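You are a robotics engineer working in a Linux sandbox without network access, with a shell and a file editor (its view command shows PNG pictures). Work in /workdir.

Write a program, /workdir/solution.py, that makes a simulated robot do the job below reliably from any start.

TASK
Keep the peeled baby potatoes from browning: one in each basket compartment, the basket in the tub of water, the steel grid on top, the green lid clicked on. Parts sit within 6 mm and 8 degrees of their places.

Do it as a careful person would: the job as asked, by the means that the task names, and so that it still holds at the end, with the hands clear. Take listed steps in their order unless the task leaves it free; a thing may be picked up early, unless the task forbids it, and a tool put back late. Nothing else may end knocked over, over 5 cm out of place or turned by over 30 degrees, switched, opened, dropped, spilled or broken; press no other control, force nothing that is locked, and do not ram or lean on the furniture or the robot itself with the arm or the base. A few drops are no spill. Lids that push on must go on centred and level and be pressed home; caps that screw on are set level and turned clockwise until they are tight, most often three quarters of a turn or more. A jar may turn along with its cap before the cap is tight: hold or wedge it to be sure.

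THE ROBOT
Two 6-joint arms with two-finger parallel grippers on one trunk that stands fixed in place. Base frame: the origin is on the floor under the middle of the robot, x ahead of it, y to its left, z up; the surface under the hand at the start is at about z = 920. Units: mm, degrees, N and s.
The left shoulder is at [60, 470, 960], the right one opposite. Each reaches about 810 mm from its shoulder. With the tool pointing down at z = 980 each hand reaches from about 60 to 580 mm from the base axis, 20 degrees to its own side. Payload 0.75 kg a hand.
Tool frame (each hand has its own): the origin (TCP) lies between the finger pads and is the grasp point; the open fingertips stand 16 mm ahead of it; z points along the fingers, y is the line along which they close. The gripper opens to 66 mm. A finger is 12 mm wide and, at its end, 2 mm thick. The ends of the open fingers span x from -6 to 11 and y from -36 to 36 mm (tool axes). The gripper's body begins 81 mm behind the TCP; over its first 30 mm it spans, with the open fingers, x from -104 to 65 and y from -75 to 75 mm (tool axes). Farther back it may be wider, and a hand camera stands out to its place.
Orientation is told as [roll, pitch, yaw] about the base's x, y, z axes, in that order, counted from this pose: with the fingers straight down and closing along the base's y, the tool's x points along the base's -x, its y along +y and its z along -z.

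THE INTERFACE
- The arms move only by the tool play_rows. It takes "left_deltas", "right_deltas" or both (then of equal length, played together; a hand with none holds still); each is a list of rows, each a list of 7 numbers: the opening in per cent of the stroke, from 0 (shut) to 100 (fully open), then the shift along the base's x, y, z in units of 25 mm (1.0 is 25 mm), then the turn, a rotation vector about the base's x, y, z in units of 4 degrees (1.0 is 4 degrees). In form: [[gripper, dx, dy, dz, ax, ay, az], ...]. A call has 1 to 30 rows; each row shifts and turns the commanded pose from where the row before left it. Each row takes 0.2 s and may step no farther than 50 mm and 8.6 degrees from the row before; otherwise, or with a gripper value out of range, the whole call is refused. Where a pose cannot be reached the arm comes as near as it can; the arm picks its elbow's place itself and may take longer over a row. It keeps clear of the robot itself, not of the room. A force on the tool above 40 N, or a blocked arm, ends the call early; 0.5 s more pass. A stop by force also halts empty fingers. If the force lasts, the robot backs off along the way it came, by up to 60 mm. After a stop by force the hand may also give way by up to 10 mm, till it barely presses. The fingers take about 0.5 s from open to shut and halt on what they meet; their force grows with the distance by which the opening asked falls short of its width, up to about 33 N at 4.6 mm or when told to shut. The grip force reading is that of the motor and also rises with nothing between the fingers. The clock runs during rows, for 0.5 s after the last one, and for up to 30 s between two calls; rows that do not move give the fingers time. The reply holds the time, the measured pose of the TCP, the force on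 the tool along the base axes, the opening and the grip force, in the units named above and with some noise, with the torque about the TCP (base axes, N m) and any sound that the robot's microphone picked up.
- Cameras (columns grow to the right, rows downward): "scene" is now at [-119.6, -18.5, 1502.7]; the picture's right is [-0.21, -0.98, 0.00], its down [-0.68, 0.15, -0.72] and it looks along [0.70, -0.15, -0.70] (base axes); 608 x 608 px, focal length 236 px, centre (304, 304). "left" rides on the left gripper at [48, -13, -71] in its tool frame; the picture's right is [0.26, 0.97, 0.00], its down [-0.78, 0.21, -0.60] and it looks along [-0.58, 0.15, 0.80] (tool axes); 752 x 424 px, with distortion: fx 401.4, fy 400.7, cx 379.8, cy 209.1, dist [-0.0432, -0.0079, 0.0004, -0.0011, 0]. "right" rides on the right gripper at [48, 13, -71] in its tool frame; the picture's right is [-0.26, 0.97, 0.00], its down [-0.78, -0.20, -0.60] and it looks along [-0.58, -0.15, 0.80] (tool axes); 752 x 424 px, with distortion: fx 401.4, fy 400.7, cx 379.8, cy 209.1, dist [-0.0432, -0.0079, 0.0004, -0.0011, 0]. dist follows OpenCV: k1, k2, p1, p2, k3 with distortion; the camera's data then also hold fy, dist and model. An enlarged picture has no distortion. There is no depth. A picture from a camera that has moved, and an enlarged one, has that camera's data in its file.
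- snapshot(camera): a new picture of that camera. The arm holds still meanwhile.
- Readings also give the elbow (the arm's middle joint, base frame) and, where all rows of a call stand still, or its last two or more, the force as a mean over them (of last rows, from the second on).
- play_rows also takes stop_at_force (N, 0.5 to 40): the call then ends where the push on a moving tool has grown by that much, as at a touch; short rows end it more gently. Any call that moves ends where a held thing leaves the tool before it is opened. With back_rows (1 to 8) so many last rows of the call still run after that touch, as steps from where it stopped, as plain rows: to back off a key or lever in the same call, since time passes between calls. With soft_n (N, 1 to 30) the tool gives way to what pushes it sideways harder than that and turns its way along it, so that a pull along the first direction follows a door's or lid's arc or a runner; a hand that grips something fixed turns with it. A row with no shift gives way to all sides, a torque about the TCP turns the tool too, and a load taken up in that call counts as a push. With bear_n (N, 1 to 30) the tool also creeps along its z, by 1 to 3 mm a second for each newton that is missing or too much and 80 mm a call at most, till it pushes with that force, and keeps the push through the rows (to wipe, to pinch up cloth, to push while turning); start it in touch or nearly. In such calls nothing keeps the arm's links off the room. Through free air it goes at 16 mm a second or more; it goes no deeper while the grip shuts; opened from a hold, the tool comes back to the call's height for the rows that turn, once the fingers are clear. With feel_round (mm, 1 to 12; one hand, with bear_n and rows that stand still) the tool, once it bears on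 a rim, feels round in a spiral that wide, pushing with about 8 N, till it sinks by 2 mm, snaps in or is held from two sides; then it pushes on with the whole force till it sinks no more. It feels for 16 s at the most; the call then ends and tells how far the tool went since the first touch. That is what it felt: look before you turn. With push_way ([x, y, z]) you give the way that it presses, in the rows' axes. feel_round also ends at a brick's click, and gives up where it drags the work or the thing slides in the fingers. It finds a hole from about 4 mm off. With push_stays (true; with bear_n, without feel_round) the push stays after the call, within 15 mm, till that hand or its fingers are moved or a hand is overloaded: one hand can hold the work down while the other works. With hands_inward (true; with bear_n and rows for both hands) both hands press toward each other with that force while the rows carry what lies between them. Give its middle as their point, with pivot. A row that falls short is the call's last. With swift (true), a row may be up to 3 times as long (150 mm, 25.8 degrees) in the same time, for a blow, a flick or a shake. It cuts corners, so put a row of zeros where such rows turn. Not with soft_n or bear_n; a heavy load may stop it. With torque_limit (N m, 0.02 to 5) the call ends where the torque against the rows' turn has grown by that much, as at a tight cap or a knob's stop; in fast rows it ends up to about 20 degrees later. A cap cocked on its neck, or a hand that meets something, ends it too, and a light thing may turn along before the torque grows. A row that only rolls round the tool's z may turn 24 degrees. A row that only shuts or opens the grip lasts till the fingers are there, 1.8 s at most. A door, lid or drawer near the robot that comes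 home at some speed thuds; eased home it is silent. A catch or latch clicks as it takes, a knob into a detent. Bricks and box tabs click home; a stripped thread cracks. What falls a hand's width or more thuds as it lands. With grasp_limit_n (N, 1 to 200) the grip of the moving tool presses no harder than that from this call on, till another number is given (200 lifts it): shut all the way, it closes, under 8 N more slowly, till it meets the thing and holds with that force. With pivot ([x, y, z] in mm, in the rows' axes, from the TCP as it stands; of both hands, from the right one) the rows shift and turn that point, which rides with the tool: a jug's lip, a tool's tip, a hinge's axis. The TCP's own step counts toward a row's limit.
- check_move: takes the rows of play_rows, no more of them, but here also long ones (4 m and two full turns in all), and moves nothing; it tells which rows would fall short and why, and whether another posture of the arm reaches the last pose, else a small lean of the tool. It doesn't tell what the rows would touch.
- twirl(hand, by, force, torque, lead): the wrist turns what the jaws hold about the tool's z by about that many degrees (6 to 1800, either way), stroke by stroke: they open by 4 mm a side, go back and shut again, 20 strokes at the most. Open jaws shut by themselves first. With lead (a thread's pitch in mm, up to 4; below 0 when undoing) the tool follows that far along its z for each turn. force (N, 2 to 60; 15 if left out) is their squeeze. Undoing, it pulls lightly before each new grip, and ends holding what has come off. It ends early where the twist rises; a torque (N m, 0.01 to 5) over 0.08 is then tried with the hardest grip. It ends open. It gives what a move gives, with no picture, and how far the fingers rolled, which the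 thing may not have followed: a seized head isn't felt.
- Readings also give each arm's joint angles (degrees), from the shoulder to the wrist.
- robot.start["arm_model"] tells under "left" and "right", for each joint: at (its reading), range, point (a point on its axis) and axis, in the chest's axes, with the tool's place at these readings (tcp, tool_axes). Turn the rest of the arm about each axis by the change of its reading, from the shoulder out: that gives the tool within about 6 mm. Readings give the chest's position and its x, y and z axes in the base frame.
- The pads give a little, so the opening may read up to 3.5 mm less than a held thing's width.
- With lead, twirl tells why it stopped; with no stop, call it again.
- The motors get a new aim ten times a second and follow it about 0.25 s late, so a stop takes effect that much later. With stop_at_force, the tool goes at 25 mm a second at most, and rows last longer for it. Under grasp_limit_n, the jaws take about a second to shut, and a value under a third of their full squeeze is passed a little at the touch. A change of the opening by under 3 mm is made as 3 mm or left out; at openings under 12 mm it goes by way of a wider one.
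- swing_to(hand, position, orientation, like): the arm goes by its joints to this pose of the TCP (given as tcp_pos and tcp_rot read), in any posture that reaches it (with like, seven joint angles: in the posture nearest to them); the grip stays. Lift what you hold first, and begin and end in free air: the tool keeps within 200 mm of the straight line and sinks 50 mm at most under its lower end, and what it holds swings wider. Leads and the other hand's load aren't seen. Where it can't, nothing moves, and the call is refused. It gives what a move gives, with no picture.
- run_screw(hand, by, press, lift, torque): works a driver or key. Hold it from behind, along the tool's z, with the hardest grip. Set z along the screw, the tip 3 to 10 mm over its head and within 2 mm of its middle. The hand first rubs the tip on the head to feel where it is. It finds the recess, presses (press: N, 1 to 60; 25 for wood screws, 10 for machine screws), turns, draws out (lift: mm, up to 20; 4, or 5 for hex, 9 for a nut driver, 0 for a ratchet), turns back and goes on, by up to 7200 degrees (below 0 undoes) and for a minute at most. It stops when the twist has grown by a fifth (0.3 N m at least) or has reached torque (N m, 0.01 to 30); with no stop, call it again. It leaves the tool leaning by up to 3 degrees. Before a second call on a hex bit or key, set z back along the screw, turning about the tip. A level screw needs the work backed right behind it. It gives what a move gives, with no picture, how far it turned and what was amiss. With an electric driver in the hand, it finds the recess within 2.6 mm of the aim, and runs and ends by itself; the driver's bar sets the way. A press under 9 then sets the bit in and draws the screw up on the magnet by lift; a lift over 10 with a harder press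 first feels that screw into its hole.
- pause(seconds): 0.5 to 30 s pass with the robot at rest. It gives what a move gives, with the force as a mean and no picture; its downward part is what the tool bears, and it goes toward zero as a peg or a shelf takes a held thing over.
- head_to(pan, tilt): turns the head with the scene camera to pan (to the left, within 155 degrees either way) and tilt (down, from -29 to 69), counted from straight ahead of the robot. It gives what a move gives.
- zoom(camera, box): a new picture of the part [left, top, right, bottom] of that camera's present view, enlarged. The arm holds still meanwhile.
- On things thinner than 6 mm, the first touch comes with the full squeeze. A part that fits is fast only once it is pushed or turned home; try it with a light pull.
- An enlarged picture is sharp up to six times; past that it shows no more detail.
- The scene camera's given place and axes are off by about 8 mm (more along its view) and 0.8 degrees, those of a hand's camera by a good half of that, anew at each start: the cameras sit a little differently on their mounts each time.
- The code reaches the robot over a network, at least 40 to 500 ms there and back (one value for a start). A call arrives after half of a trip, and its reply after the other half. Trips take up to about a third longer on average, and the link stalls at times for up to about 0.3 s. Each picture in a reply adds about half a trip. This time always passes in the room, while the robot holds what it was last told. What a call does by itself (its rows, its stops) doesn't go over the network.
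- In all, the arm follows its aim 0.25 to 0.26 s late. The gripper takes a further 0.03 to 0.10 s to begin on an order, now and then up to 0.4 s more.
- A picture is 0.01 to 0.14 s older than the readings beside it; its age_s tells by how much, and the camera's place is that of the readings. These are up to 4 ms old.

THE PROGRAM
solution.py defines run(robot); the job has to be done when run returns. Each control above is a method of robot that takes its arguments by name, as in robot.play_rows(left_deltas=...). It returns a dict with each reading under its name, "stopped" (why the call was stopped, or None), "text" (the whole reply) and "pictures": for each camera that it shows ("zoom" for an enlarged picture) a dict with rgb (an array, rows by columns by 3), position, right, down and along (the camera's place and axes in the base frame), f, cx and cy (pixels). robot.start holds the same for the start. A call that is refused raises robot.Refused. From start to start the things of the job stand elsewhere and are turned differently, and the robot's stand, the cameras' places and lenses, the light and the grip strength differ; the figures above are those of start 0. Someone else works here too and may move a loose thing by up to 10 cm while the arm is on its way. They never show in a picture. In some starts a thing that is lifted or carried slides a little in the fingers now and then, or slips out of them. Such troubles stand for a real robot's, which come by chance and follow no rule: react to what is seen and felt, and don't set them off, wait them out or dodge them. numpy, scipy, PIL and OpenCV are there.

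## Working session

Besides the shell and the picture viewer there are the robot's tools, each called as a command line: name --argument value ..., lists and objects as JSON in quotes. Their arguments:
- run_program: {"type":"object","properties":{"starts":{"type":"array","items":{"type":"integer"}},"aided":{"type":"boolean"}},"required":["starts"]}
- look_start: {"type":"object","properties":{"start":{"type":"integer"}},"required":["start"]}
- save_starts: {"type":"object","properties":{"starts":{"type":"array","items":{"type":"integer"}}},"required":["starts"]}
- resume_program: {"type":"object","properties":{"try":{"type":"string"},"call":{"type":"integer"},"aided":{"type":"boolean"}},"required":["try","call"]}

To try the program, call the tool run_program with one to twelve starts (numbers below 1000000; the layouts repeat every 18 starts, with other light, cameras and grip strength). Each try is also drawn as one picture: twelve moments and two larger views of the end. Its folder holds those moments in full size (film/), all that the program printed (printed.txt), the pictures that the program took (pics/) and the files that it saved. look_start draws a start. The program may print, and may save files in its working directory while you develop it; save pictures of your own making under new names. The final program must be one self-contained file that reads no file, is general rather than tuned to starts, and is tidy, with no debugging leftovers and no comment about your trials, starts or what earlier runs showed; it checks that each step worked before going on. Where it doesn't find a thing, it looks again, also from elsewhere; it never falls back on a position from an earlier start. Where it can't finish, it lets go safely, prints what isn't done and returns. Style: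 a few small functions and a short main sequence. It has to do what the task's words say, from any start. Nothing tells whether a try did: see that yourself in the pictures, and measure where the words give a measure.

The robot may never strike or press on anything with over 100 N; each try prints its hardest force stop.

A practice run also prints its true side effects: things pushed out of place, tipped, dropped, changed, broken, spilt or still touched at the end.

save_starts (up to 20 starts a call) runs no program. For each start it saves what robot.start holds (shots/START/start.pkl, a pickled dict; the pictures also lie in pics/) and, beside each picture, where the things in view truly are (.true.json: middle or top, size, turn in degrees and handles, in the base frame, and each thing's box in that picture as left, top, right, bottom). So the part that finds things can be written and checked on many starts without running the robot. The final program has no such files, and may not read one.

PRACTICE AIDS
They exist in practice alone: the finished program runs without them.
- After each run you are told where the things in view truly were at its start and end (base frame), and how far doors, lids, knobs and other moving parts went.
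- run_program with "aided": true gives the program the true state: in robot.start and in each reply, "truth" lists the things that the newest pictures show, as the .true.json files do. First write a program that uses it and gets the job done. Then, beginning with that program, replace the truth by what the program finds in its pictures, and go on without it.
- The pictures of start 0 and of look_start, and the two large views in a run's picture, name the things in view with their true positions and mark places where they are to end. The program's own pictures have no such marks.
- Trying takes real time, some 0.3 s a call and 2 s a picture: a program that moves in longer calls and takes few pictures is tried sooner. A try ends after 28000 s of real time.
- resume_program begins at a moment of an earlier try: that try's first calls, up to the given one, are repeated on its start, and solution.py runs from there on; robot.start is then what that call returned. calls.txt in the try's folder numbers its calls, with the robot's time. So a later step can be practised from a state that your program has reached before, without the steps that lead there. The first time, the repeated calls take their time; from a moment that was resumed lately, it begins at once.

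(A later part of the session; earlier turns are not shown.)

run_program --starts '[144,145,148,149,150,152,155,156,158,159,160,161]' --aided true

```text
start 144: the program ran to its end; ended at 530 s after 235 calls; force stops 0; side effects: none; picture: runs/015_start144/film.png
truly, at the start (base frame, mm): soaking basket middle [471.0, 162.0, 963.0], turned -87.0 degrees; baby potato middle [316.0, 170.0, 945.0], turned -4.0 degrees; baby potato middle [337.0, 79.0, 945.0], turned -172.0 degrees; baby potato middle [321.0, 20.0, 945.0], turned -178.0 degrees; baby potato middle [277.0, -45.0, 940.0], turned -156.0 degrees; steel sinker grid middle [464.0, -13.0, 934.0], turned -99.0 degrees; soaking tub lid middle [442.0, -501.0, 938.0], turned 83.0 degrees; glass soaking tub middle [395.0, -190.0, 970.0], turned -90.0 degrees; narrow prep board middle [319.0, 58.0, 924.0], turned -88.0 degrees; measuring jug middle [630.0, -50.0, 992.0], turned -90.0 degrees
truly, at the end (base frame, mm): soaking basket middle [472.0, 162.0, 963.0], turned -87.0 degrees; baby potato middle [496.0, 201.0, 940.0], turned 51.0 degrees; baby potato middle [504.0, 136.0, 941.0], turned -60.0 degrees; baby potato middle [444.0, 131.0, 941.0], turned -131.0 degrees; baby potato middle [444.0, 200.0, 940.0], turned -42.0 degrees; steel sinker grid middle [464.0, -13.0, 934.0], turned -99.0 degrees; soaking tub lid middle [442.0, -501.0, 938.0], turned 83.0 degrees; sponge middle [620.0, 170.0, 936.0]; narrow prep board middle [319.0, 58.0, 924.0], turned -88.0 degrees; measuring jug middle [630.0, -50.0, 992.0], turned -90.0 degrees; glass soaking tub middle [395.0, -190.0, 970.0], turned -90.0 degrees; cloth drawer middle [459.0, -450.0, 781.0], slid to 0.0 (shut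 0.0, open 350.0)
truly, parts that move: cloth drawer slides from 0 (shut) to 350 (open) mm: 0 at the start, 0 to 0 on the way, 0 at the end
, line 1276, in persist
    if step(cell):
       ~~~~^^^^^^
  File "solution.py", line 1206, in sink_basket
    deliver(cell, "basket", seat_in_tub(cell, "basket"))
    ~~~~~~~^^^^^^^^^^^^^^^^^^^^^^^^^^^^^^^^^^^^^^^^^^^^^
  File "solution.py", line 1170, in deliver
    take_part(cell, plan, name)
    ~~~~~~~~~^^^^^^^^^^^^^^^^^^
  File "solution.py", line 1145, in take_part
    seen = sight(cell.snapshot(arm), name, pose, [5, 5, 5, 2, 2, 2], 12, strictness=0.8)
  File "solution.py", line 1330, in g
    s = after(r, *a, **k)
TypeError: <lambda>() got an unexpected keyword argument 'strictness'

start 145: the program ran to its end; ended at 563 s after 316 calls; force stops 0; side effects: none; picture: runs/015_start145/film.png
truly, at the start (base frame, mm): soaking basket middle [455.0, 115.0, 963.0], turned -90.0 degrees; baby potato middle [296.0, 148.0, 945.0], turned -96.0 degrees; baby potato middle [278.0, -283.0, 936.0], turned -90.0 degrees; baby potato middle [326.0, -13.0, 945.0], turned -175.0 degrees; steel sinker grid middle [478.0, -50.0, 934.0], turned -95.0 degrees; soaking tub lid middle [407.0, -460.0, 938.0], turned -106.0 degrees; glass soaking tub middle [395.0, -240.0, 970.0], turned -90.0 degrees; cloth drawer middle [459.0, -500.0, 781.0], slid to 0.0 (shut 0.0, open 350.0)
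truly, at the end (base frame, mm): soaking basket middle [458.0, 114.0, 963.0], turned -92.0 degrees; baby potato middle [433.0, 76.0, 940.0], turned -126.0 degrees; baby potato middle [492.0, 141.0, 940.0], turned -148.0 degrees; baby potato middle [483.0, 76.0, 940.0], turned 116.0 degrees; baby potato middle [422.0, 142.0, 941.0], turned -85.0 degrees; steel sinker grid middle [478.0, -50.0, 934.0], turned -95.0 degrees; soaking tub lid middle [407.0, -460.0, 938.0], turned -106.0 degrees; narrow prep board middle [322.0, 25.0, 924.0], turned -85.0 degrees; sponge middle [620.0, 120.0, 936.0]; measuring jug middle [630.0, -100.0, 992.0], turned -90.0 degrees; glass soaking tub middle [395.0, -240.0, 970.0], turned -90.0 degrees; cloth drawer middle [459.0, -500.0, 781.0], slid to 0.0 (shut 0.0, open 350.0)
truly, parts that move: cloth drawer slides from 0 (shut) to 350 (open) mm: 0 at the start, 0 to 0 on the way, 0 at the end
, line 1276, in persist
    if step(cell):
       ~~~~^^^^^^
  File "solution.py", line 1206, in sink_basket
    deliver(cell, "basket", seat_in_tub(cell, "basket"))
    ~~~~~~~^^^^^^^^^^^^^^^^^^^^^^^^^^^^^^^^^^^^^^^^^^^^^
  File "solution.py", line 1170, in deliver
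    take_part(cell, plan, name)
    ~~~~~~~~~^^^^^^^^^^^^^^^^^^
  File "solution.py", line 1145, in take_part
    seen = sight(cell.snapshot(arm), name, pose, [5, 5, 5, 2, 2, 2], 12, strictness=0.8)
  File "solution.py", line 1330, in g
    s = after(r, *a, **k)
TypeError: <lambda>() got an unexpected keyword argument 'strictness'

start 148: the program ran to its end; ended at 453 s after 255 calls; force stops 0; side effects: none; picture: runs/015_start148/film.png
truly, at the start (base frame, mm): soaking basket middle [557.0, 339.0, 963.0], turned -101.0 degrees; baby potato middle [368.0, 331.0, 939.0], turned -90.0 degrees; baby potato middle [413.0, 250.0, 945.0], turned 8.0 degrees; baby potato middle [416.0, 174.0, 945.0], turned -179.0 degrees; baby potato middle [541.0, -183.0, 936.0], turned -39.0 degrees; steel sinker grid middle [563.0, 140.0, 934.0], turned -83.0 degrees; soaking tub lid middle [512.0, -369.0, 938.0], turned 19.0 degrees; narrow prep board middle [414.0, 212.0, 924.0], turned -89.0 degrees; glass soaking tub middle [495.0, -40.0, 970.0], turned -90.0 degrees
truly, at the end (base frame, mm): soaking basket middle [556.0, 339.0, 963.0], turned -102.0 degrees; baby potato middle [595.0, 361.0, 944.0], turned -138.0 degrees; baby potato middle [516.0, 320.0, 940.0], turned 34.0 degrees; baby potato middle [533.0, 374.0, 941.0], turned 116.0 degrees; baby potato middle [582.0, 302.0, 940.0], turned -52.0 degrees; steel sinker grid middle [563.0, 140.0, 934.0], turned -83.0 degrees; soaking tub lid middle [512.0, -369.0, 938.0], turned 19.0 degrees; sponge middle [720.0, 320.0, 936.0]; narrow prep board middle [415.0, 212.0, 924.0], turned -89.0 degrees; measuring jug middle [730.0, 100.0, 992.0], turned -90.0 degrees; glass soaking tub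 middle [495.0, -40.0, 970.0], turned -90.0 degrees
truly, parts that move: cloth drawer slides from 0 (shut) to 350 (open) mm: 0 at the start, 0 to 0 on the way, 0 at the end
, line 1276, in persist
    if step(cell):
       ~~~~^^^^^^
  File "solution.py", line 1206, in sink_basket
    deliver(cell, "basket", seat_in_tub(cell, "basket"))
    ~~~~~~~^^^^^^^^^^^^^^^^^^^^^^^^^^^^^^^^^^^^^^^^^^^^^
  File "solution.py", line 1170, in deliver
    take_part(cell, plan, name)
    ~~~~~~~~~^^^^^^^^^^^^^^^^^^
  File "solution.py", line 1145, in take_part
    seen = sight(cell.snapshot(arm), name, pose, [5, 5, 5, 2, 2, 2], 12, strictness=0.8)
  File "solution.py", line 1330, in g
    s = after(r, *a, **k)
TypeError: <lambda>() got an unexpected keyword argument 'strictness'

start 149: the program ran to its end; ended at 331 s after 201 calls; force stops 0; side effects: none; picture: runs/015_start149/film.png
truly, at the start (base frame, mm): soaking basket middle [507.0, 364.0, 963.0], turned -96.0 degrees; baby potato middle [362.0, 247.0, 945.0], turned 0.0 degrees; baby potato middle [349.0, 353.0, 945.0], turned -29.0 degrees; baby potato middle [332.0, 27.0, 936.0], turned -88.0 degrees; baby potato middle [358.0, 140.0, 945.0], turned -19.0 degrees; steel sinker grid middle [513.0, 181.0, 934.0], turned 91.0 degrees; soaking tub lid middle [431.0, -234.0, 938.0], turned 139.0 degrees; narrow prep board middle [361.0, 268.0, 924.0], turned -91.0 degrees; glass soaking tub middle [445.0, 10.0, 970.0], turned -90.0 degrees; measuring jug middle [680.0, 150.0, 992.0], turned -90.0 degrees
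truly, at the end (base frame, mm): soaking basket middle [507.0, 364.0, 963.0], turned -96.0 degrees; baby potato middle [532.0, 328.0, 941.0], turned -47.0 degrees; baby potato middle [544.0, 386.0, 940.0], turned -149.0 degrees; baby potato middle [479.0, 345.0, 940.0], turned -159.0 degrees; baby potato middle [484.0, 404.0, 940.0], turned -57.0 degrees; steel sinker grid middle [513.0, 181.0, 934.0], turned 91.0 degrees; soaking tub lid middle [431.0, -234.0, 938.0], turned 139.0 degrees; narrow prep board middle [361.0, 268.0, 924.0], turned -91.0 degrees; sponge middle [670.0, 370.0, 936.0]; measuring jug middle [680.0, 150.0, 992.0], turned -90.0 degrees; glass soaking tub middle [445.0, 10.0, 970.0], turned -90.0 degrees
truly, parts that move: cloth drawer slides from 0 (shut) to 350 (open) mm: 0 at the start, 0 to 0 on the way, 0 at the end
, line 1276, in persist
    if step(cell):
       ~~~~^^^^^^
  File "solution.py", line 1206, in sink_basket
    deliver(cell, "basket", seat_in_tub(cell, "basket"))
    ~~~~~~~^^^^^^^^^^^^^^^^^^^^^^^^^^^^^^^^^^^^^^^^^^^^^
  File "solution.py", line 1170, in deliver
    take_part(cell, plan, name)
    ~~~~~~~~~^^^^^^^^^^^^^^^^^^
  File "solution.py", line 1145, in take_part
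    seen = sight(cell.snapshot(arm), name, pose, [5, 5, 5, 2, 2, 2], 12, strictness=0.8)
  File "solution.py", line 1330, in g
    s = after(r, *a, **k)
TypeError: <lambda>() got an unexpected keyword argument 'strictness'

start 150: the program ran to its end; ended at 331 s after 210 calls; force stops 0; side effects: none; picture: runs/015_start150/film.png
truly, at the start (base frame, mm): soaking basket middle [454.0, 96.0, 963.0], turned -90.0 degrees; baby potato middle [333.0, 134.0, 945.0], turned 14.0 degrees; baby potato middle [275.0, 61.0, 937.0], turned -109.0 degrees; baby potato middle [322.0, -8.0, 945.0], turned 180.0 degrees; baby potato middle [297.0, -101.0, 945.0], turned -43.0 degrees; steel sinker grid middle [483.0, -72.0, 934.0], turned -89.0 degrees; soaking tub lid middle [384.0, -469.0, 938.0], turned -79.0 degrees; glass soaking tub middle [395.0, -240.0, 970.0], turned -90.0 degrees; narrow prep board middle [322.0, 30.0, 924.0], turned -90.0 degrees; measuring jug middle [630.0, -100.0, 992.0], turned -90.0 degrees
truly, at the end (base frame, mm): soaking basket middle [453.0, 96.0, 963.0], turned -89.0 degrees; baby potato middle [487.0, 124.0, 940.0], turned 48.0 degrees; baby potato middle [430.0, 58.0, 940.0], turned -135.0 degrees; baby potato middle [429.0, 122.0, 941.0], turned -55.0 degrees; baby potato middle [489.0, 72.0, 940.0], turned -47.0 degrees; steel sinker grid middle [483.0, -72.0, 934.0], turned -89.0 degrees; soaking tub lid middle [384.0, -469.0, 938.0], turned -79.0 degrees; narrow prep board middle [322.0, 30.0, 924.0], turned -90.0 degrees; sponge middle [620.0, 120.0, 936.0]; measuring jug middle [630.0, -100.0, 992.0], turned -90.0 degrees; glass soaking tub middle [395.0, -240.0, 970.0], turned -90.0 degrees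; cloth drawer middle [459.0, -500.0, 781.0], slid to 0.0 (shut 0.0, open 350.0)
truly, parts that move: cloth drawer slides from 0 (shut) to 350 (open) mm: 0 at the start, 0 to 0 on the way, 0 at the end
, line 1276, in persist
    if step(cell):
       ~~~~^^^^^^
  File "solution.py", line 1206, in sink_basket
    deliver(cell, "basket", seat_in_tub(cell, "basket"))
    ~~~~~~~^^^^^^^^^^^^^^^^^^^^^^^^^^^^^^^^^^^^^^^^^^^^^
  File "solution.py", line 1170, in deliver
    take_part(cell, plan, name)
    ~~~~~~~~~^^^^^^^^^^^^^^^^^^
  File "solution.py", line 1145, in take_part
    seen = sight(cell.snapshot(arm), name, pose, [5, 5, 5, 2, 2, 2], 12, strictness=0.8)
  File "solution.py", line 1330, in g
    s = after(r, *a, **k)
TypeError: <lambda>() got an unexpected keyword argument 'strictness'

start 152: the program ran to its end; ended at 386 s after 199 calls; force stops 0; side effects: none; picture: runs/015_start152/film.png
truly, at the start (base frame, mm): soaking basket middle [455.0, 315.0, 963.0], turned -90.0 degrees; baby potato middle [318.0, 340.0, 945.0], turned -4.0 degrees; baby potato middle [325.0, 281.0, 945.0], turned -13.0 degrees; baby potato middle [323.0, 190.0, 945.0], turned -178.0 degrees; baby potato middle [281.0, 122.0, 939.0], turned -105.0 degrees; steel sinker grid middle [480.0, 137.0, 934.0], turned -91.0 degrees; soaking tub lid middle [421.0, -309.0, 938.0], turned -105.0 degrees; narrow prep board middle [322.0, 228.0, 924.0], turned -88.0 degrees; glass soaking tub middle [395.0, -40.0, 970.0], turned -90.0 degrees; measuring jug middle [630.0, 100.0, 992.0], turned -90.0 degrees; sponge middle [620.0, 320.0, 936.0]; cloth drawer middle [459.0, -300.0, 781.0], slid to 0.0 (shut 0.0, open 350.0); peeled potato middle [690.0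, -581.0, 982.0], turned -71.0 degrees
truly, at the end (base frame, mm): soaking basket middle [455.0, 315.0, 963.0], turned -90.0 degrees; baby potato middle [493.0, 289.0, 940.0], turned -53.0 degrees; baby potato middle [483.0, 351.0, 940.0], turned 50.0 degrees; baby potato middle [417.0, 341.0, 940.0], turned 127.0 degrees; baby potato middle [433.0, 280.0, 941.0], turned -123.0 degrees; steel sinker grid middle [480.0, 137.0, 934.0], turned -91.0 degrees; soaking tub lid middle [421.0, -309.0, 938.0], turned -105.0 degrees; narrow prep board middle [322.0, 228.0, 924.0], turned -88.0 degrees; sponge middle [620.0, 320.0, 936.0]; measuring jug middle [630.0, 100.0, 992.0], turned -90.0 degrees; glass soaking tub middle [395.0, -40.0, 970.0], turned -90.0 degrees; peeled potato middle [690.0, -581.0, 982.0], turned -71.0 degrees
truly, parts that move: cloth drawer slides from 0 (shut) to 350 (open) mm: 0 at the start, 0 to 0 on the way, 0 at the end
, line 1276, in persist
    if step(cell):
       ~~~~^^^^^^
  File "solution.py", line 1206, in sink_basket
    deliver(cell, "basket", seat_in_tub(cell, "basket"))
    ~~~~~~~^^^^^^^^^^^^^^^^^^^^^^^^^^^^^^^^^^^^^^^^^^^^^
  File "solution.py", line 1170, in deliver
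    take_part(cell, plan, name)
    ~~~~~~~~~^^^^^^^^^^^^^^^^^^
  File "solution.py", line 1145, in take_part
    seen = sight(cell.snapshot(arm), name, pose, [5, 5, 5, 2, 2, 2], 12, strictness=0.8)
  File "solution.py", line 1330, in g
    s = after(r, *a, **k)
TypeError: <lambda>() got an unexpected keyword argument 'strictness'

start 155: the program ran to its end; ended at 355 s after 207 calls; force stops 0; side effects: none; picture: runs/015_start155/film.png
truly, at the start (base frame, mm): soaking basket middle [520.0, 127.0, 963.0], turned -92.0 degrees; baby potato middle [354.0, 164.0, 945.0], turned -156.0 degrees; baby potato middle [365.0, 77.0, 945.0], turned 42.0 degrees; baby potato middle [382.0, 2.0, 945.0], turned 78.0 degrees; baby potato middle [335.0, -85.0, 945.0], turned -28.0 degrees; steel sinker grid middle [505.0, -58.0, 934.0], turned -90.0 degrees; soaking tub lid middle [421.0, -482.0, 938.0], turned -3.0 degrees; glass soaking tub middle [445.0, -240.0, 970.0], turned -90.0 degrees; narrow prep board middle [358.0, 33.0, 924.0], turned -88.0 degrees
truly, at the end (base frame, mm): soaking basket middle [519.0, 126.0, 963.0], turned -91.0 degrees; baby potato middle [479.0, 153.0, 940.0], turned -100.0 degrees; baby potato middle [484.0, 98.0, 940.0], turned 57.0 degrees; baby potato middle [556.0, 150.0, 940.0], turned -156.0 degrees; baby potato middle [546.0, 93.0, 940.0], turned -48.0 degrees; steel sinker grid middle [505.0, -58.0, 934.0], turned -90.0 degrees; soaking tub lid middle [421.0, -482.0, 938.0], turned -3.0 degrees; sponge middle [670.0, 120.0, 936.0]; narrow prep board middle [358.0, 33.0, 924.0], turned -88.0 degrees; measuring jug middle [680.0, -100.0, 992.0], turned -90.0 degrees; glass soaking tub middle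 [445.0, -240.0, 970.0], turned -90.0 degrees; cloth drawer middle [509.0, -500.0, 781.0], slid to 0.0 (shut 0.0, open 350.0)
truly, parts that move: cloth drawer slides from 0 (shut) to 350 (open) mm: 0 at the start, 0 to 0 on the way, 0 at the end
, line 1276, in persist
    if step(cell):
       ~~~~^^^^^^
  File "solution.py", line 1206, in sink_basket
    deliver(cell, "basket", seat_in_tub(cell, "basket"))
    ~~~~~~~^^^^^^^^^^^^^^^^^^^^^^^^^^^^^^^^^^^^^^^^^^^^^
  File "solution.py", line 1170, in deliver
    take_part(cell, plan, name)
    ~~~~~~~~~^^^^^^^^^^^^^^^^^^
  File "solution.py", line 1145, in take_part
    seen = sight(cell.snapshot(arm), name, pose, [5, 5, 5, 2, 2, 2], 12, strictness=0.8)
  File "solution.py", line 1330, in g
    s = after(r, *a, **k)
TypeError: <lambda>() got an unexpected keyword argument 'strictness'

start 156: the program ran to its end; ended at 390 s after 199 calls; force stops 0; side effects: none; picture: runs/015_start156/film.png
truly, at the start (base frame, mm): soaking basket middle [562.0, 258.0, 963.0], turned -85.0 degrees; baby potato middle [377.0, 270.0, 939.0], turned -54.0 degrees; baby potato middle [369.0, 202.0, 936.0], turned 104.0 degrees; baby potato middle [426.0, 143.0, 945.0], turned 179.0 degrees; baby potato middle [437.0, 43.0, 945.0], turned 91.0 degrees; steel sinker grid middle [550.0, 85.0, 934.0], turned -88.0 degrees; soaking tub lid middle [531.0, -403.0, 938.0], turned -171.0 degrees; narrow prep board middle [426.0, 181.0, 924.0], turned -91.0 degrees; glass soaking tub middle [495.0, -90.0, 970.0], turned -90.0 degrees
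truly, at the end (base frame, mm): soaking basket middle [550.0, 285.0, 963.0], turned -85.0 degrees; baby potato middle [513.0, 256.0, 941.0], turned 47.0 degrees; baby potato middle [580.0, 251.0, 940.0], turned 120.0 degrees; baby potato middle [518.0, 316.0, 941.0], turned 150.0 degrees; baby potato middle [584.0, 315.0, 940.0], turned -137.0 degrees; steel sinker grid middle [550.0, 85.0, 934.0], turned -88.0 degrees; soaking tub lid middle [531.0, -403.0, 938.0], turned -171.0 degrees; narrow prep board middle [426.0, 181.0, 924.0], turned -91.0 degrees; sponge middle [720.0, 270.0, 936.0]; measuring jug middle [730.0, 50.0, 992.0], turned -90.0 degrees; glass soaking tub middle [495.0, -90.0, 970.0], turned -90.0 degrees
truly, parts that move: cloth drawer slides from 0 (shut) to 350 (open) mm: 0 at the start, 0 to 0 on the way, 0 at the end
, line 1276, in persist
    if step(cell):
       ~~~~^^^^^^
  File "solution.py", line 1206, in sink_basket
    deliver(cell, "basket", seat_in_tub(cell, "basket"))
    ~~~~~~~^^^^^^^^^^^^^^^^^^^^^^^^^^^^^^^^^^^^^^^^^^^^^
  File "solution.py", line 1170, in deliver
    take_part(cell, plan, name)
    ~~~~~~~~~^^^^^^^^^^^^^^^^^^
  File "solution.py", line 1145, in take_part
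    seen = sight(cell.snapshot(arm), name, pose, [5, 5, 5, 2, 2, 2], 12, strictness=0.8)
  File "solution.py", line 1330, in g
    s = after(r, *a, **k)
TypeError: <lambda>() got an unexpected keyword argument 'strictness'

start 158: the program ran to its end; ended at 340 s after 194 calls; force stops 0; side effects: none; picture: runs/015_start158/film.png
truly, at the start (base frame, mm): soaking basket middle [567.0, 322.0, 963.0], turned -89.0 degrees; baby potato middle [445.0, 364.0, 945.0], turned 82.0 degrees; baby potato middle [440.0, 249.0, 945.0], turned -176.0 degrees; baby potato middle [422.0, 192.0, 945.0], turned 180.0 degrees; baby potato middle [428.0, 85.0, 945.0], turned -72.0 degrees; steel sinker grid middle [585.0, 154.0, 934.0], turned -91.0 degrees; soaking tub lid middle [461.0, -268.0, 938.0], turned -135.0 degrees; glass soaking tub middle [495.0, -40.0, 970.0], turned -90.0 degrees; narrow prep board middle [422.0, 230.0, 924.0], turned -90.0 degrees
truly, at the end (base frame, mm): soaking basket middle [567.0, 322.0, 963.0], turned -90.0 degrees; baby potato middle [540.0, 350.0, 941.0], turned -61.0 degrees; baby potato middle [529.0, 296.0, 940.0], turned 46.0 degrees; baby potato middle [597.0, 357.0, 945.0], turned -134.0 degrees; baby potato middle [598.0, 290.0, 941.0], turned -41.0 degrees; steel sinker grid middle [585.0, 154.0, 934.0], turned -91.0 degrees; soaking tub lid middle [461.0, -268.0, 938.0], turned -135.0 degrees; narrow prep board middle [422.0, 230.0, 924.0], turned -90.0 degrees; sponge middle [720.0, 320.0, 936.0]; measuring jug middle [730.0, 100.0, 992.0], turned -90.0 degrees; glass soaking tub middle [495.0, -40.0, 970.0], turned -90.0 degrees
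truly, parts that move: cloth drawer slides from 0 (shut) to 350 (open) mm: 0 at the start, 0 to 0 on the way, 0 at the end
, line 1276, in persist
    if step(cell):
       ~~~~^^^^^^
  File "solution.py", line 1206, in sink_basket
    deliver(cell, "basket", seat_in_tub(cell, "basket"))
    ~~~~~~~^^^^^^^^^^^^^^^^^^^^^^^^^^^^^^^^^^^^^^^^^^^^^
  File "solution.py", line 1170, in deliver
    take_part(cell, plan, name)
    ~~~~~~~~~^^^^^^^^^^^^^^^^^^
  File "solution.py", line 1145, in take_part
    seen = sight(cell.snapshot(arm), name, pose, [5, 5, 5, 2, 2, 2], 12, strictness=0.8)
  File "solution.py", line 1330, in g
    s = after(r, *a, **k)
TypeError: <lambda>() got an unexpected keyword argument 'strictness'

start 159: the program ran to its end; ended at 378 s after 197 calls; force stops 0; side effects: none; picture: runs/015_start159/film.png
truly, at the start (base frame, mm): soaking basket middle [455.0, 215.0, 963.0], turned -90.0 degrees; baby potato middle [343.0, 264.0, 945.0], turned 0.0 degrees; baby potato middle [321.0, 168.0, 945.0], turned 7.0 degrees; baby potato middle [277.0, 82.0, 940.0], turned -138.0 degrees; baby potato middle [345.0, -12.0, 945.0], turned -107.0 degrees; steel sinker grid middle [455.0, 42.0, 934.0], turned -90.0 degrees; soaking tub lid middle [395.0, -396.0, 938.0], turned 92.0 degrees; glass soaking tub middle [395.0, -140.0, 970.0], turned -90.0 degrees; narrow prep board middle [322.0, 130.0, 924.0], turned -90.0 degrees; measuring jug middle [630.0, 0.0, 992.0], turned -90.0 degrees; sponge middle [620.0, 220.0, 936.0]
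truly, at the end (base frame, mm): soaking basket middle [454.0, 215.0, 963.0], turned -90.0 degrees; baby potato middle [485.0, 247.0, 941.0], turned 44.0 degrees; baby potato middle [430.0, 185.0, 940.0], turned 48.0 degrees; baby potato middle [492.0, 188.0, 941.0], turned -46.0 degrees; baby potato middle [420.0, 242.0, 941.0], turned -60.0 degrees; steel sinker grid middle [455.0, 42.0, 934.0], turned -90.0 degrees; soaking tub lid middle [395.0, -396.0, 938.0], turned 92.0 degrees; narrow prep board middle [322.0, 130.0, 924.0], turned -90.0 degrees; sponge middle [620.0, 220.0, 936.0]; measuring jug middle [630.0, 0.0, 992.0], turned -90.0 degrees; glass soaking tub middle [395.0, -140.0, 970.0], turned -90.0 degrees; cloth drawer middle [459.0, -400.0, 781.0], slid to 0.0 (shut 0.0, open 350.0)
truly, parts that move: cloth drawer slides from 0 (shut) to 350 (open) mm: 0 at the start, 0 to 0 on the way, 0 at the end
, line 1276, in persist
    if step(cell):
       ~~~~^^^^^^
  File "solution.py", line 1206, in sink_basket
    deliver(cell, "basket", seat_in_tub(cell, "basket"))
    ~~~~~~~^^^^^^^^^^^^^^^^^^^^^^^^^^^^^^^^^^^^^^^^^^^^^
  File "solution.py", line 1170, in deliver
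    take_part(cell, plan, name)
    ~~~~~~~~~^^^^^^^^^^^^^^^^^^
  File "solution.py", line 1145, in take_part
    seen = sight(cell.snapshot(arm), name, pose, [5, 5, 5, 2, 2, 2], 12, strictness=0.8)
  File "solution.py", line 1330, in g
    s = after(r, *a, **k)
TypeError: <lambda>() got an unexpected keyword argument 'strictness'

start 160: the program ran to its end; ended at 338 s after 201 calls; force stops 0; side effects: none; picture: runs/015_start160/film.png
truly, at the start (base frame, mm): soaking basket middle [514.0, 272.0, 963.0], turned -93.0 degrees; baby potato middle [380.0, 292.0, 945.0], turned -10.0 degrees; baby potato middle [374.0, 202.0, 945.0], turned -18.0 degrees; baby potato middle [370.0, 142.0, 945.0], turned 176.0 degrees; baby potato middle [346.0, 81.0, 945.0], turned -83.0 degrees; steel sinker grid middle [499.0, 91.0, 934.0], turned -91.0 degrees; soaking tub lid middle [464.0, -370.0, 938.0], turned 57.0 degrees; glass soaking tub middle [445.0, -90.0, 970.0], turned -90.0 degrees; narrow prep board middle [372.0, 180.0, 924.0], turned -94.0 degrees
truly, at the end (base frame, mm): soaking basket middle [514.0, 271.0, 963.0], turned -93.0 degrees; baby potato middle [548.0, 298.0, 940.0], turned 35.0 degrees; baby potato middle [479.0, 243.0, 942.0], turned 60.0 degrees; baby potato middle [489.0, 298.0, 941.0], turned 119.0 degrees; baby potato middle [544.0, 241.0, 941.0], turned -58.0 degrees; steel sinker grid middle [499.0, 91.0, 934.0], turned -91.0 degrees; soaking tub lid middle [464.0, -370.0, 938.0], turned 57.0 degrees; sponge middle [670.0, 270.0, 936.0]; narrow prep board middle [372.0, 180.0, 924.0], turned -94.0 degrees; measuring jug middle [680.0, 50.0, 992.0], turned -90.0 degrees; glass soaking tub middle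 [445.0, -90.0, 970.0], turned -90.0 degrees
truly, parts that move: cloth drawer slides from 0 (shut) to 350 (open) mm: 0 at the start, 0 to 0 on the way, 0 at the end
, line 1276, in persist
    if step(cell):
       ~~~~^^^^^^
  File "solution.py", line 1206, in sink_basket
    deliver(cell, "basket", seat_in_tub(cell, "basket"))
    ~~~~~~~^^^^^^^^^^^^^^^^^^^^^^^^^^^^^^^^^^^^^^^^^^^^^
  File "solution.py", line 1170, in deliver
    take_part(cell, plan, name)
    ~~~~~~~~~^^^^^^^^^^^^^^^^^^
  File "solution.py", line 1145, in take_part
    seen = sight(cell.snapshot(arm), name, pose, [5, 5, 5, 2, 2, 2], 12, strictness=0.8)
  File "solution.py", line 1330, in g
    s = after(r, *a, **k)
TypeError: <lambda>() got an unexpected keyword argument 'strictness'

start 161: the program ran to its end; ended at 485 s after 261 calls; force stops 0; side effects: none; picture: runs/015_start161/film.png
truly, at the start (base frame, mm): soaking basket middle [471.0, 319.0, 963.0], turned -90.0 degrees; baby potato middle [314.0, 331.0, 945.0], turned -1.0 degrees; baby potato middle [320.0, 257.0, 945.0], turned 12.0 degrees; baby potato middle [282.0, 151.0, 938.0], turned -35.0 degrees; steel sinker grid middle [477.0, 154.0, 934.0], turned -87.0 degrees; soaking tub lid middle [421.0, -284.0, 938.0], turned -58.0 degrees; narrow prep board middle [324.0, 220.0, 924.0], turned -85.0 degrees; glass soaking tub middle [395.0, -40.0, 970.0], turned -90.0 degrees; measuring jug middle [630.0, 100.0, 992.0], turned -90.0 degrees; sponge middle [620.0, 320.0, 936.0]; peeled potato middle [690.0, -581.0, 982.0], turned -71.0 degrees; cloth drawer middle [459.0, -300.0, 781.0], slid to 0.0 (shut 0.0, open 350.0)
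truly, at the end (base frame, mm): soaking basket middle [471.0, 319.0, 963.0], turned -90.0 degrees; baby potato middle [505.0, 290.0, 941.0], turned -52.0 degrees; baby potato middle [499.0, 356.0, 940.0], turned 44.0 degrees; baby potato middle [441.0, 287.0, 940.0], turned -146.0 degrees; baby potato middle [448.0, 350.0, 941.0], turned -60.0 degrees; steel sinker grid middle [477.0, 154.0, 934.0], turned -87.0 degrees; soaking tub lid middle [421.0, -284.0, 938.0], turned -58.0 degrees; sponge middle [620.0, 320.0, 936.0]; narrow prep board middle [324.0, 220.0, 924.0], turned -85.0 degrees; measuring jug middle [630.0, 100.0, 992.0], turned -90.0 degrees; glass soaking tub middle [395.0, -40.0, 970.0], turned -90.0 degrees; peeled potato middle [690.0, -581.0, 982.0], turned -71.0 degrees
truly, parts that move: cloth drawer slides from 0 (shut) to 350 (open) mm: 0 at the start, 0 to 0 on the way, 0 at the end
, line 1276, in persist
    if step(cell):
       ~~~~^^^^^^
  File "solution.py", line 1206, in sink_basket
    deliver(cell, "basket", seat_in_tub(cell, "basket"))
    ~~~~~~~^^^^^^^^^^^^^^^^^^^^^^^^^^^^^^^^^^^^^^^^^^^^^
  File "solution.py", line 1170, in deliver
    take_part(cell, plan, name)
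    ~~~~~~~~~^^^^^^^^^^^^^^^^^^
  File "solution.py", line 1145, in take_part
    seen = sight(cell.snapshot(arm), name, pose, [5, 5, 5, 2, 2, 2], 12, strictness=0.8)
  File "solution.py", line 1330, in g
    s = after(r, *a, **k)
TypeError: <lambda>() got an unexpected keyword argument 'strictness'
```

```bash
cd /workdir && cat src/z_debug.py && wc -l src/*.py && cat build.sh
```

```text
import pickle, time as _time, traceback
np.set_printoptions(precision=1, suppress=True, linewidth=200)
LOG = open("log.txt", "w")
STATE = dict(call=0, truth={}, clock=0)
def log(*a):
    print(f"[{STATE['call']} {STATE['clock']:.0f}s]", *a, file=LOG, flush=True)
class Spy:
    def __init__(s, r): s.r = r; s.start = r.start; s.Refused = r.Refused
    def __getattr__(s, n):
        def f(**k):
            rep = getattr(s.r, n)(**k); STATE['call'] += 1; STATE['clock'] = rep.get('clock', STATE['clock'])
            if rep.get('truth'): STATE['truth'] = rep['truth']
            if 'left_wrist_force' in rep:
                STATE['force'] = {s: np.array(rep[s + '_wrist_force']) for s in SHOULDER}; STATE['torque'] = {s: np.array(rep[s + '_ft_torque']) for s in SHOULDER}
            if n == 'play_rows' and any(w in rep['text'] for w in ('short', 'reach', 'near')): log('ODD', rep['text'][:300])
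            if rep.get('stopped'): log('STOPPED', rep['stopped'])
            for line in rep['text'].splitlines():
                if any(w in line.lower() for w in ('sound', 'click', 'thud', 'heard')): log('TEXT', line)
            return rep
        return f
def pp(T):
    return f"{T[:3,3]} tilt {tilt(T):.1f} yaw {heading(T[:,0]):.0f}"
def tp(T):
    z = T[:3, 2]; return f"{T[:3,3]} lean {np.degrees(np.arccos(-z[2])):.0f} to {heading(z):.0f} x {heading(T[:,0]):.0f}"
def wrap(name, after, owner=None):
    f = getattr(owner, name) if owner else globals()[name]
    def g(*a, **k):
        t0 = _time.time(); c0 = STATE['call']
        try: r = f(*a, **k)
        except Trouble as e: log(name, 'TROUBLE', e); raise
        s = after(r, *a, **k)
        if s is not None: log(name, s, f"({STATE['call']-c0} calls {_time.time()-t0:.1f}s)")
        return r
    if owner: setattr(owner, name, g)
    else: globals()[name] = g
def truth(word):
    return [(*map(int, t['centre']), t.get('tilt')) for t in STATE['truth'] if word in t['name'].split()[-1] and 'centre' in t]
def pl(p): return f"cost {p.cost:.1f} {p.arm.side} {tp(p.grip)} open {p.opening} end {None if p.end is None else pp(p.end)}" if p.arm else 'none'
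wrap('sight', lambda r, v, n, g, *a: f"{n} " + (f"match {r.match:.2f} {pp(r.pose)} off {gap(r.pose,g)} sd {np.sqrt(np.diag(scatter(n,r)))[:5]} truth {truth(n)}" if r else 'none'))
wrap('survey', lambda r, c: str({n: pp(p) for n, p in c.parts.items()}) + ' SCENE ' + str(c.scene_error.round(6).tolist()))
wrap('fit_errors', lambda r, c, arm, s: f"{r}/{len(s)}")
wrap('calibrate', lambda r, c, arm: arm.errors)
wrap('settle', lambda r, arm, goal, *a: f"{arm.side} miss {gap(goal,arm.pose)} trim {arm.trim}", Arm)
wrap('glide', lambda r, arm, goal, *a: f"{arm.side} {tp(goal)} miss {gap(goal,arm.pose)} w {arm.width}", Arm)
wrap('grip', lambda r, arm, *a, **k: f"{arm.side} width {arm.width}", Arm)
wrap('swing', lambda r, c, arm, goal, *a: f"{arm.side} {tp(goal)} q {arm.q.round()} miss {gap(goal,arm.pose)}")
wrap('loose_potatoes', lambda r, *a: [f"{p.pose[:3,3]} {heading(p.pose[:,0]):.0f} {p.match:.2f}" for p in r])
wrap('free_compartments', lambda r, *a: r)
wrap('crossing', lambda r, p, q: f"{r} from {p} near {q[1].pose[:3,3]} turn {heading(q[0].pose[:,0]):.0f} {heading(q[1].pose[:,0]):.0f} match {q[1].match:.2f} truth {[t for t in truth('potato') if norm(r-t[:3])<30]}")
wrap('reset_aim', lambda r, arm, p: f'{arm.side} lead {arm.aim-arm.q}', Arm)
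wrap('grasp', lambda r, plan, *a: f"{pl(plan)} held {plan.arm.held[:3,3]}")
wrap('plan_drop', lambda r, c, arm, *a: pl(r) if arm.load is not None else None)
wrap('plan_step', lambda r, *a: pl(r))
wrap('plan_press', lambda r, *a: pl(r))
wrap('resting_places', lambda r, *a: r)
wrap('line_up', lambda r, c, arm, g: f"miss {gap(g, arm.pose @ arm.held)}")
wrap('hub_is_on', lambda r, *a: r)
wrap('find_post', lambda r, c: f"{r and r.match} {pp(c.parts['basket'])} tub {c.place_of('tub')} truth {truth('basket')} {truth('tub')}")
wrap('look_again', lambda r, c, n: f"{n} moved {r:.1f} {pp(c.parts[n])}")
wrap('let_go', lambda r, c, arm: arm.side)
wrap('press', lambda r, arm, f: f"{f} N {tp(arm.pose)} lead {arm.aim-arm.q} force {STATE['force'][arm.side]}", Arm)
SERVO = []
_play = Arm.play
def play(self, *a, **k):
    _play(self, *a, **k)
    SERVO.append((self.side, self.aim, self.q, STATE['force'][self.side], STATE['torque'][self.side]))
Arm.play = play
_park = park
def park(cell, but=None):
    _park(cell, but)
    if but is None and len(cell.parts) == 4:
        state = dict(scene=cell.scene_error, parts=cell.parts, potatoes=[tuple(p) for p in cell.potatoes], arms={s: (a.errors, a.aim, a.opening) for s, a in cell.arms.items()})
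        with open('states.pkl', 'ab') as f: pickle.dump((STATE['call'], state), f)
_run = run
_print = print
def print(*a, **k):
    _print(*a, **k)
    if 'file' not in k: log('PRINT', *a)
def run(robot):
    try: _run(Spy(robot))
    except Exception:
        log(traceback.format_exc()); print(traceback.format_exc()[-600:])
    import resource; log('RSS MB', resource.getrusage(resource.RUSAGE_SELF).ru_maxrss // 1000, 'cpu', _time.process_time())
    pickle.dump(SERVO, open('servo.pkl', 'wb'))
  152 src/a_geom.py
  272 src/b_vision.py
  138 src/c_arm.py
  240 src/d_cell.py
  175 src/e_plan.py
  282 src/f_job.py
   38 src/g_main.py
   86 src/z_debug.py
 1383 total
#!/bin/bash
cd /workdir; cat src/[a-g]_*.py "$@" > solution.py; python3 -c "import ast;ast.parse(open('solution.py').read())"
```

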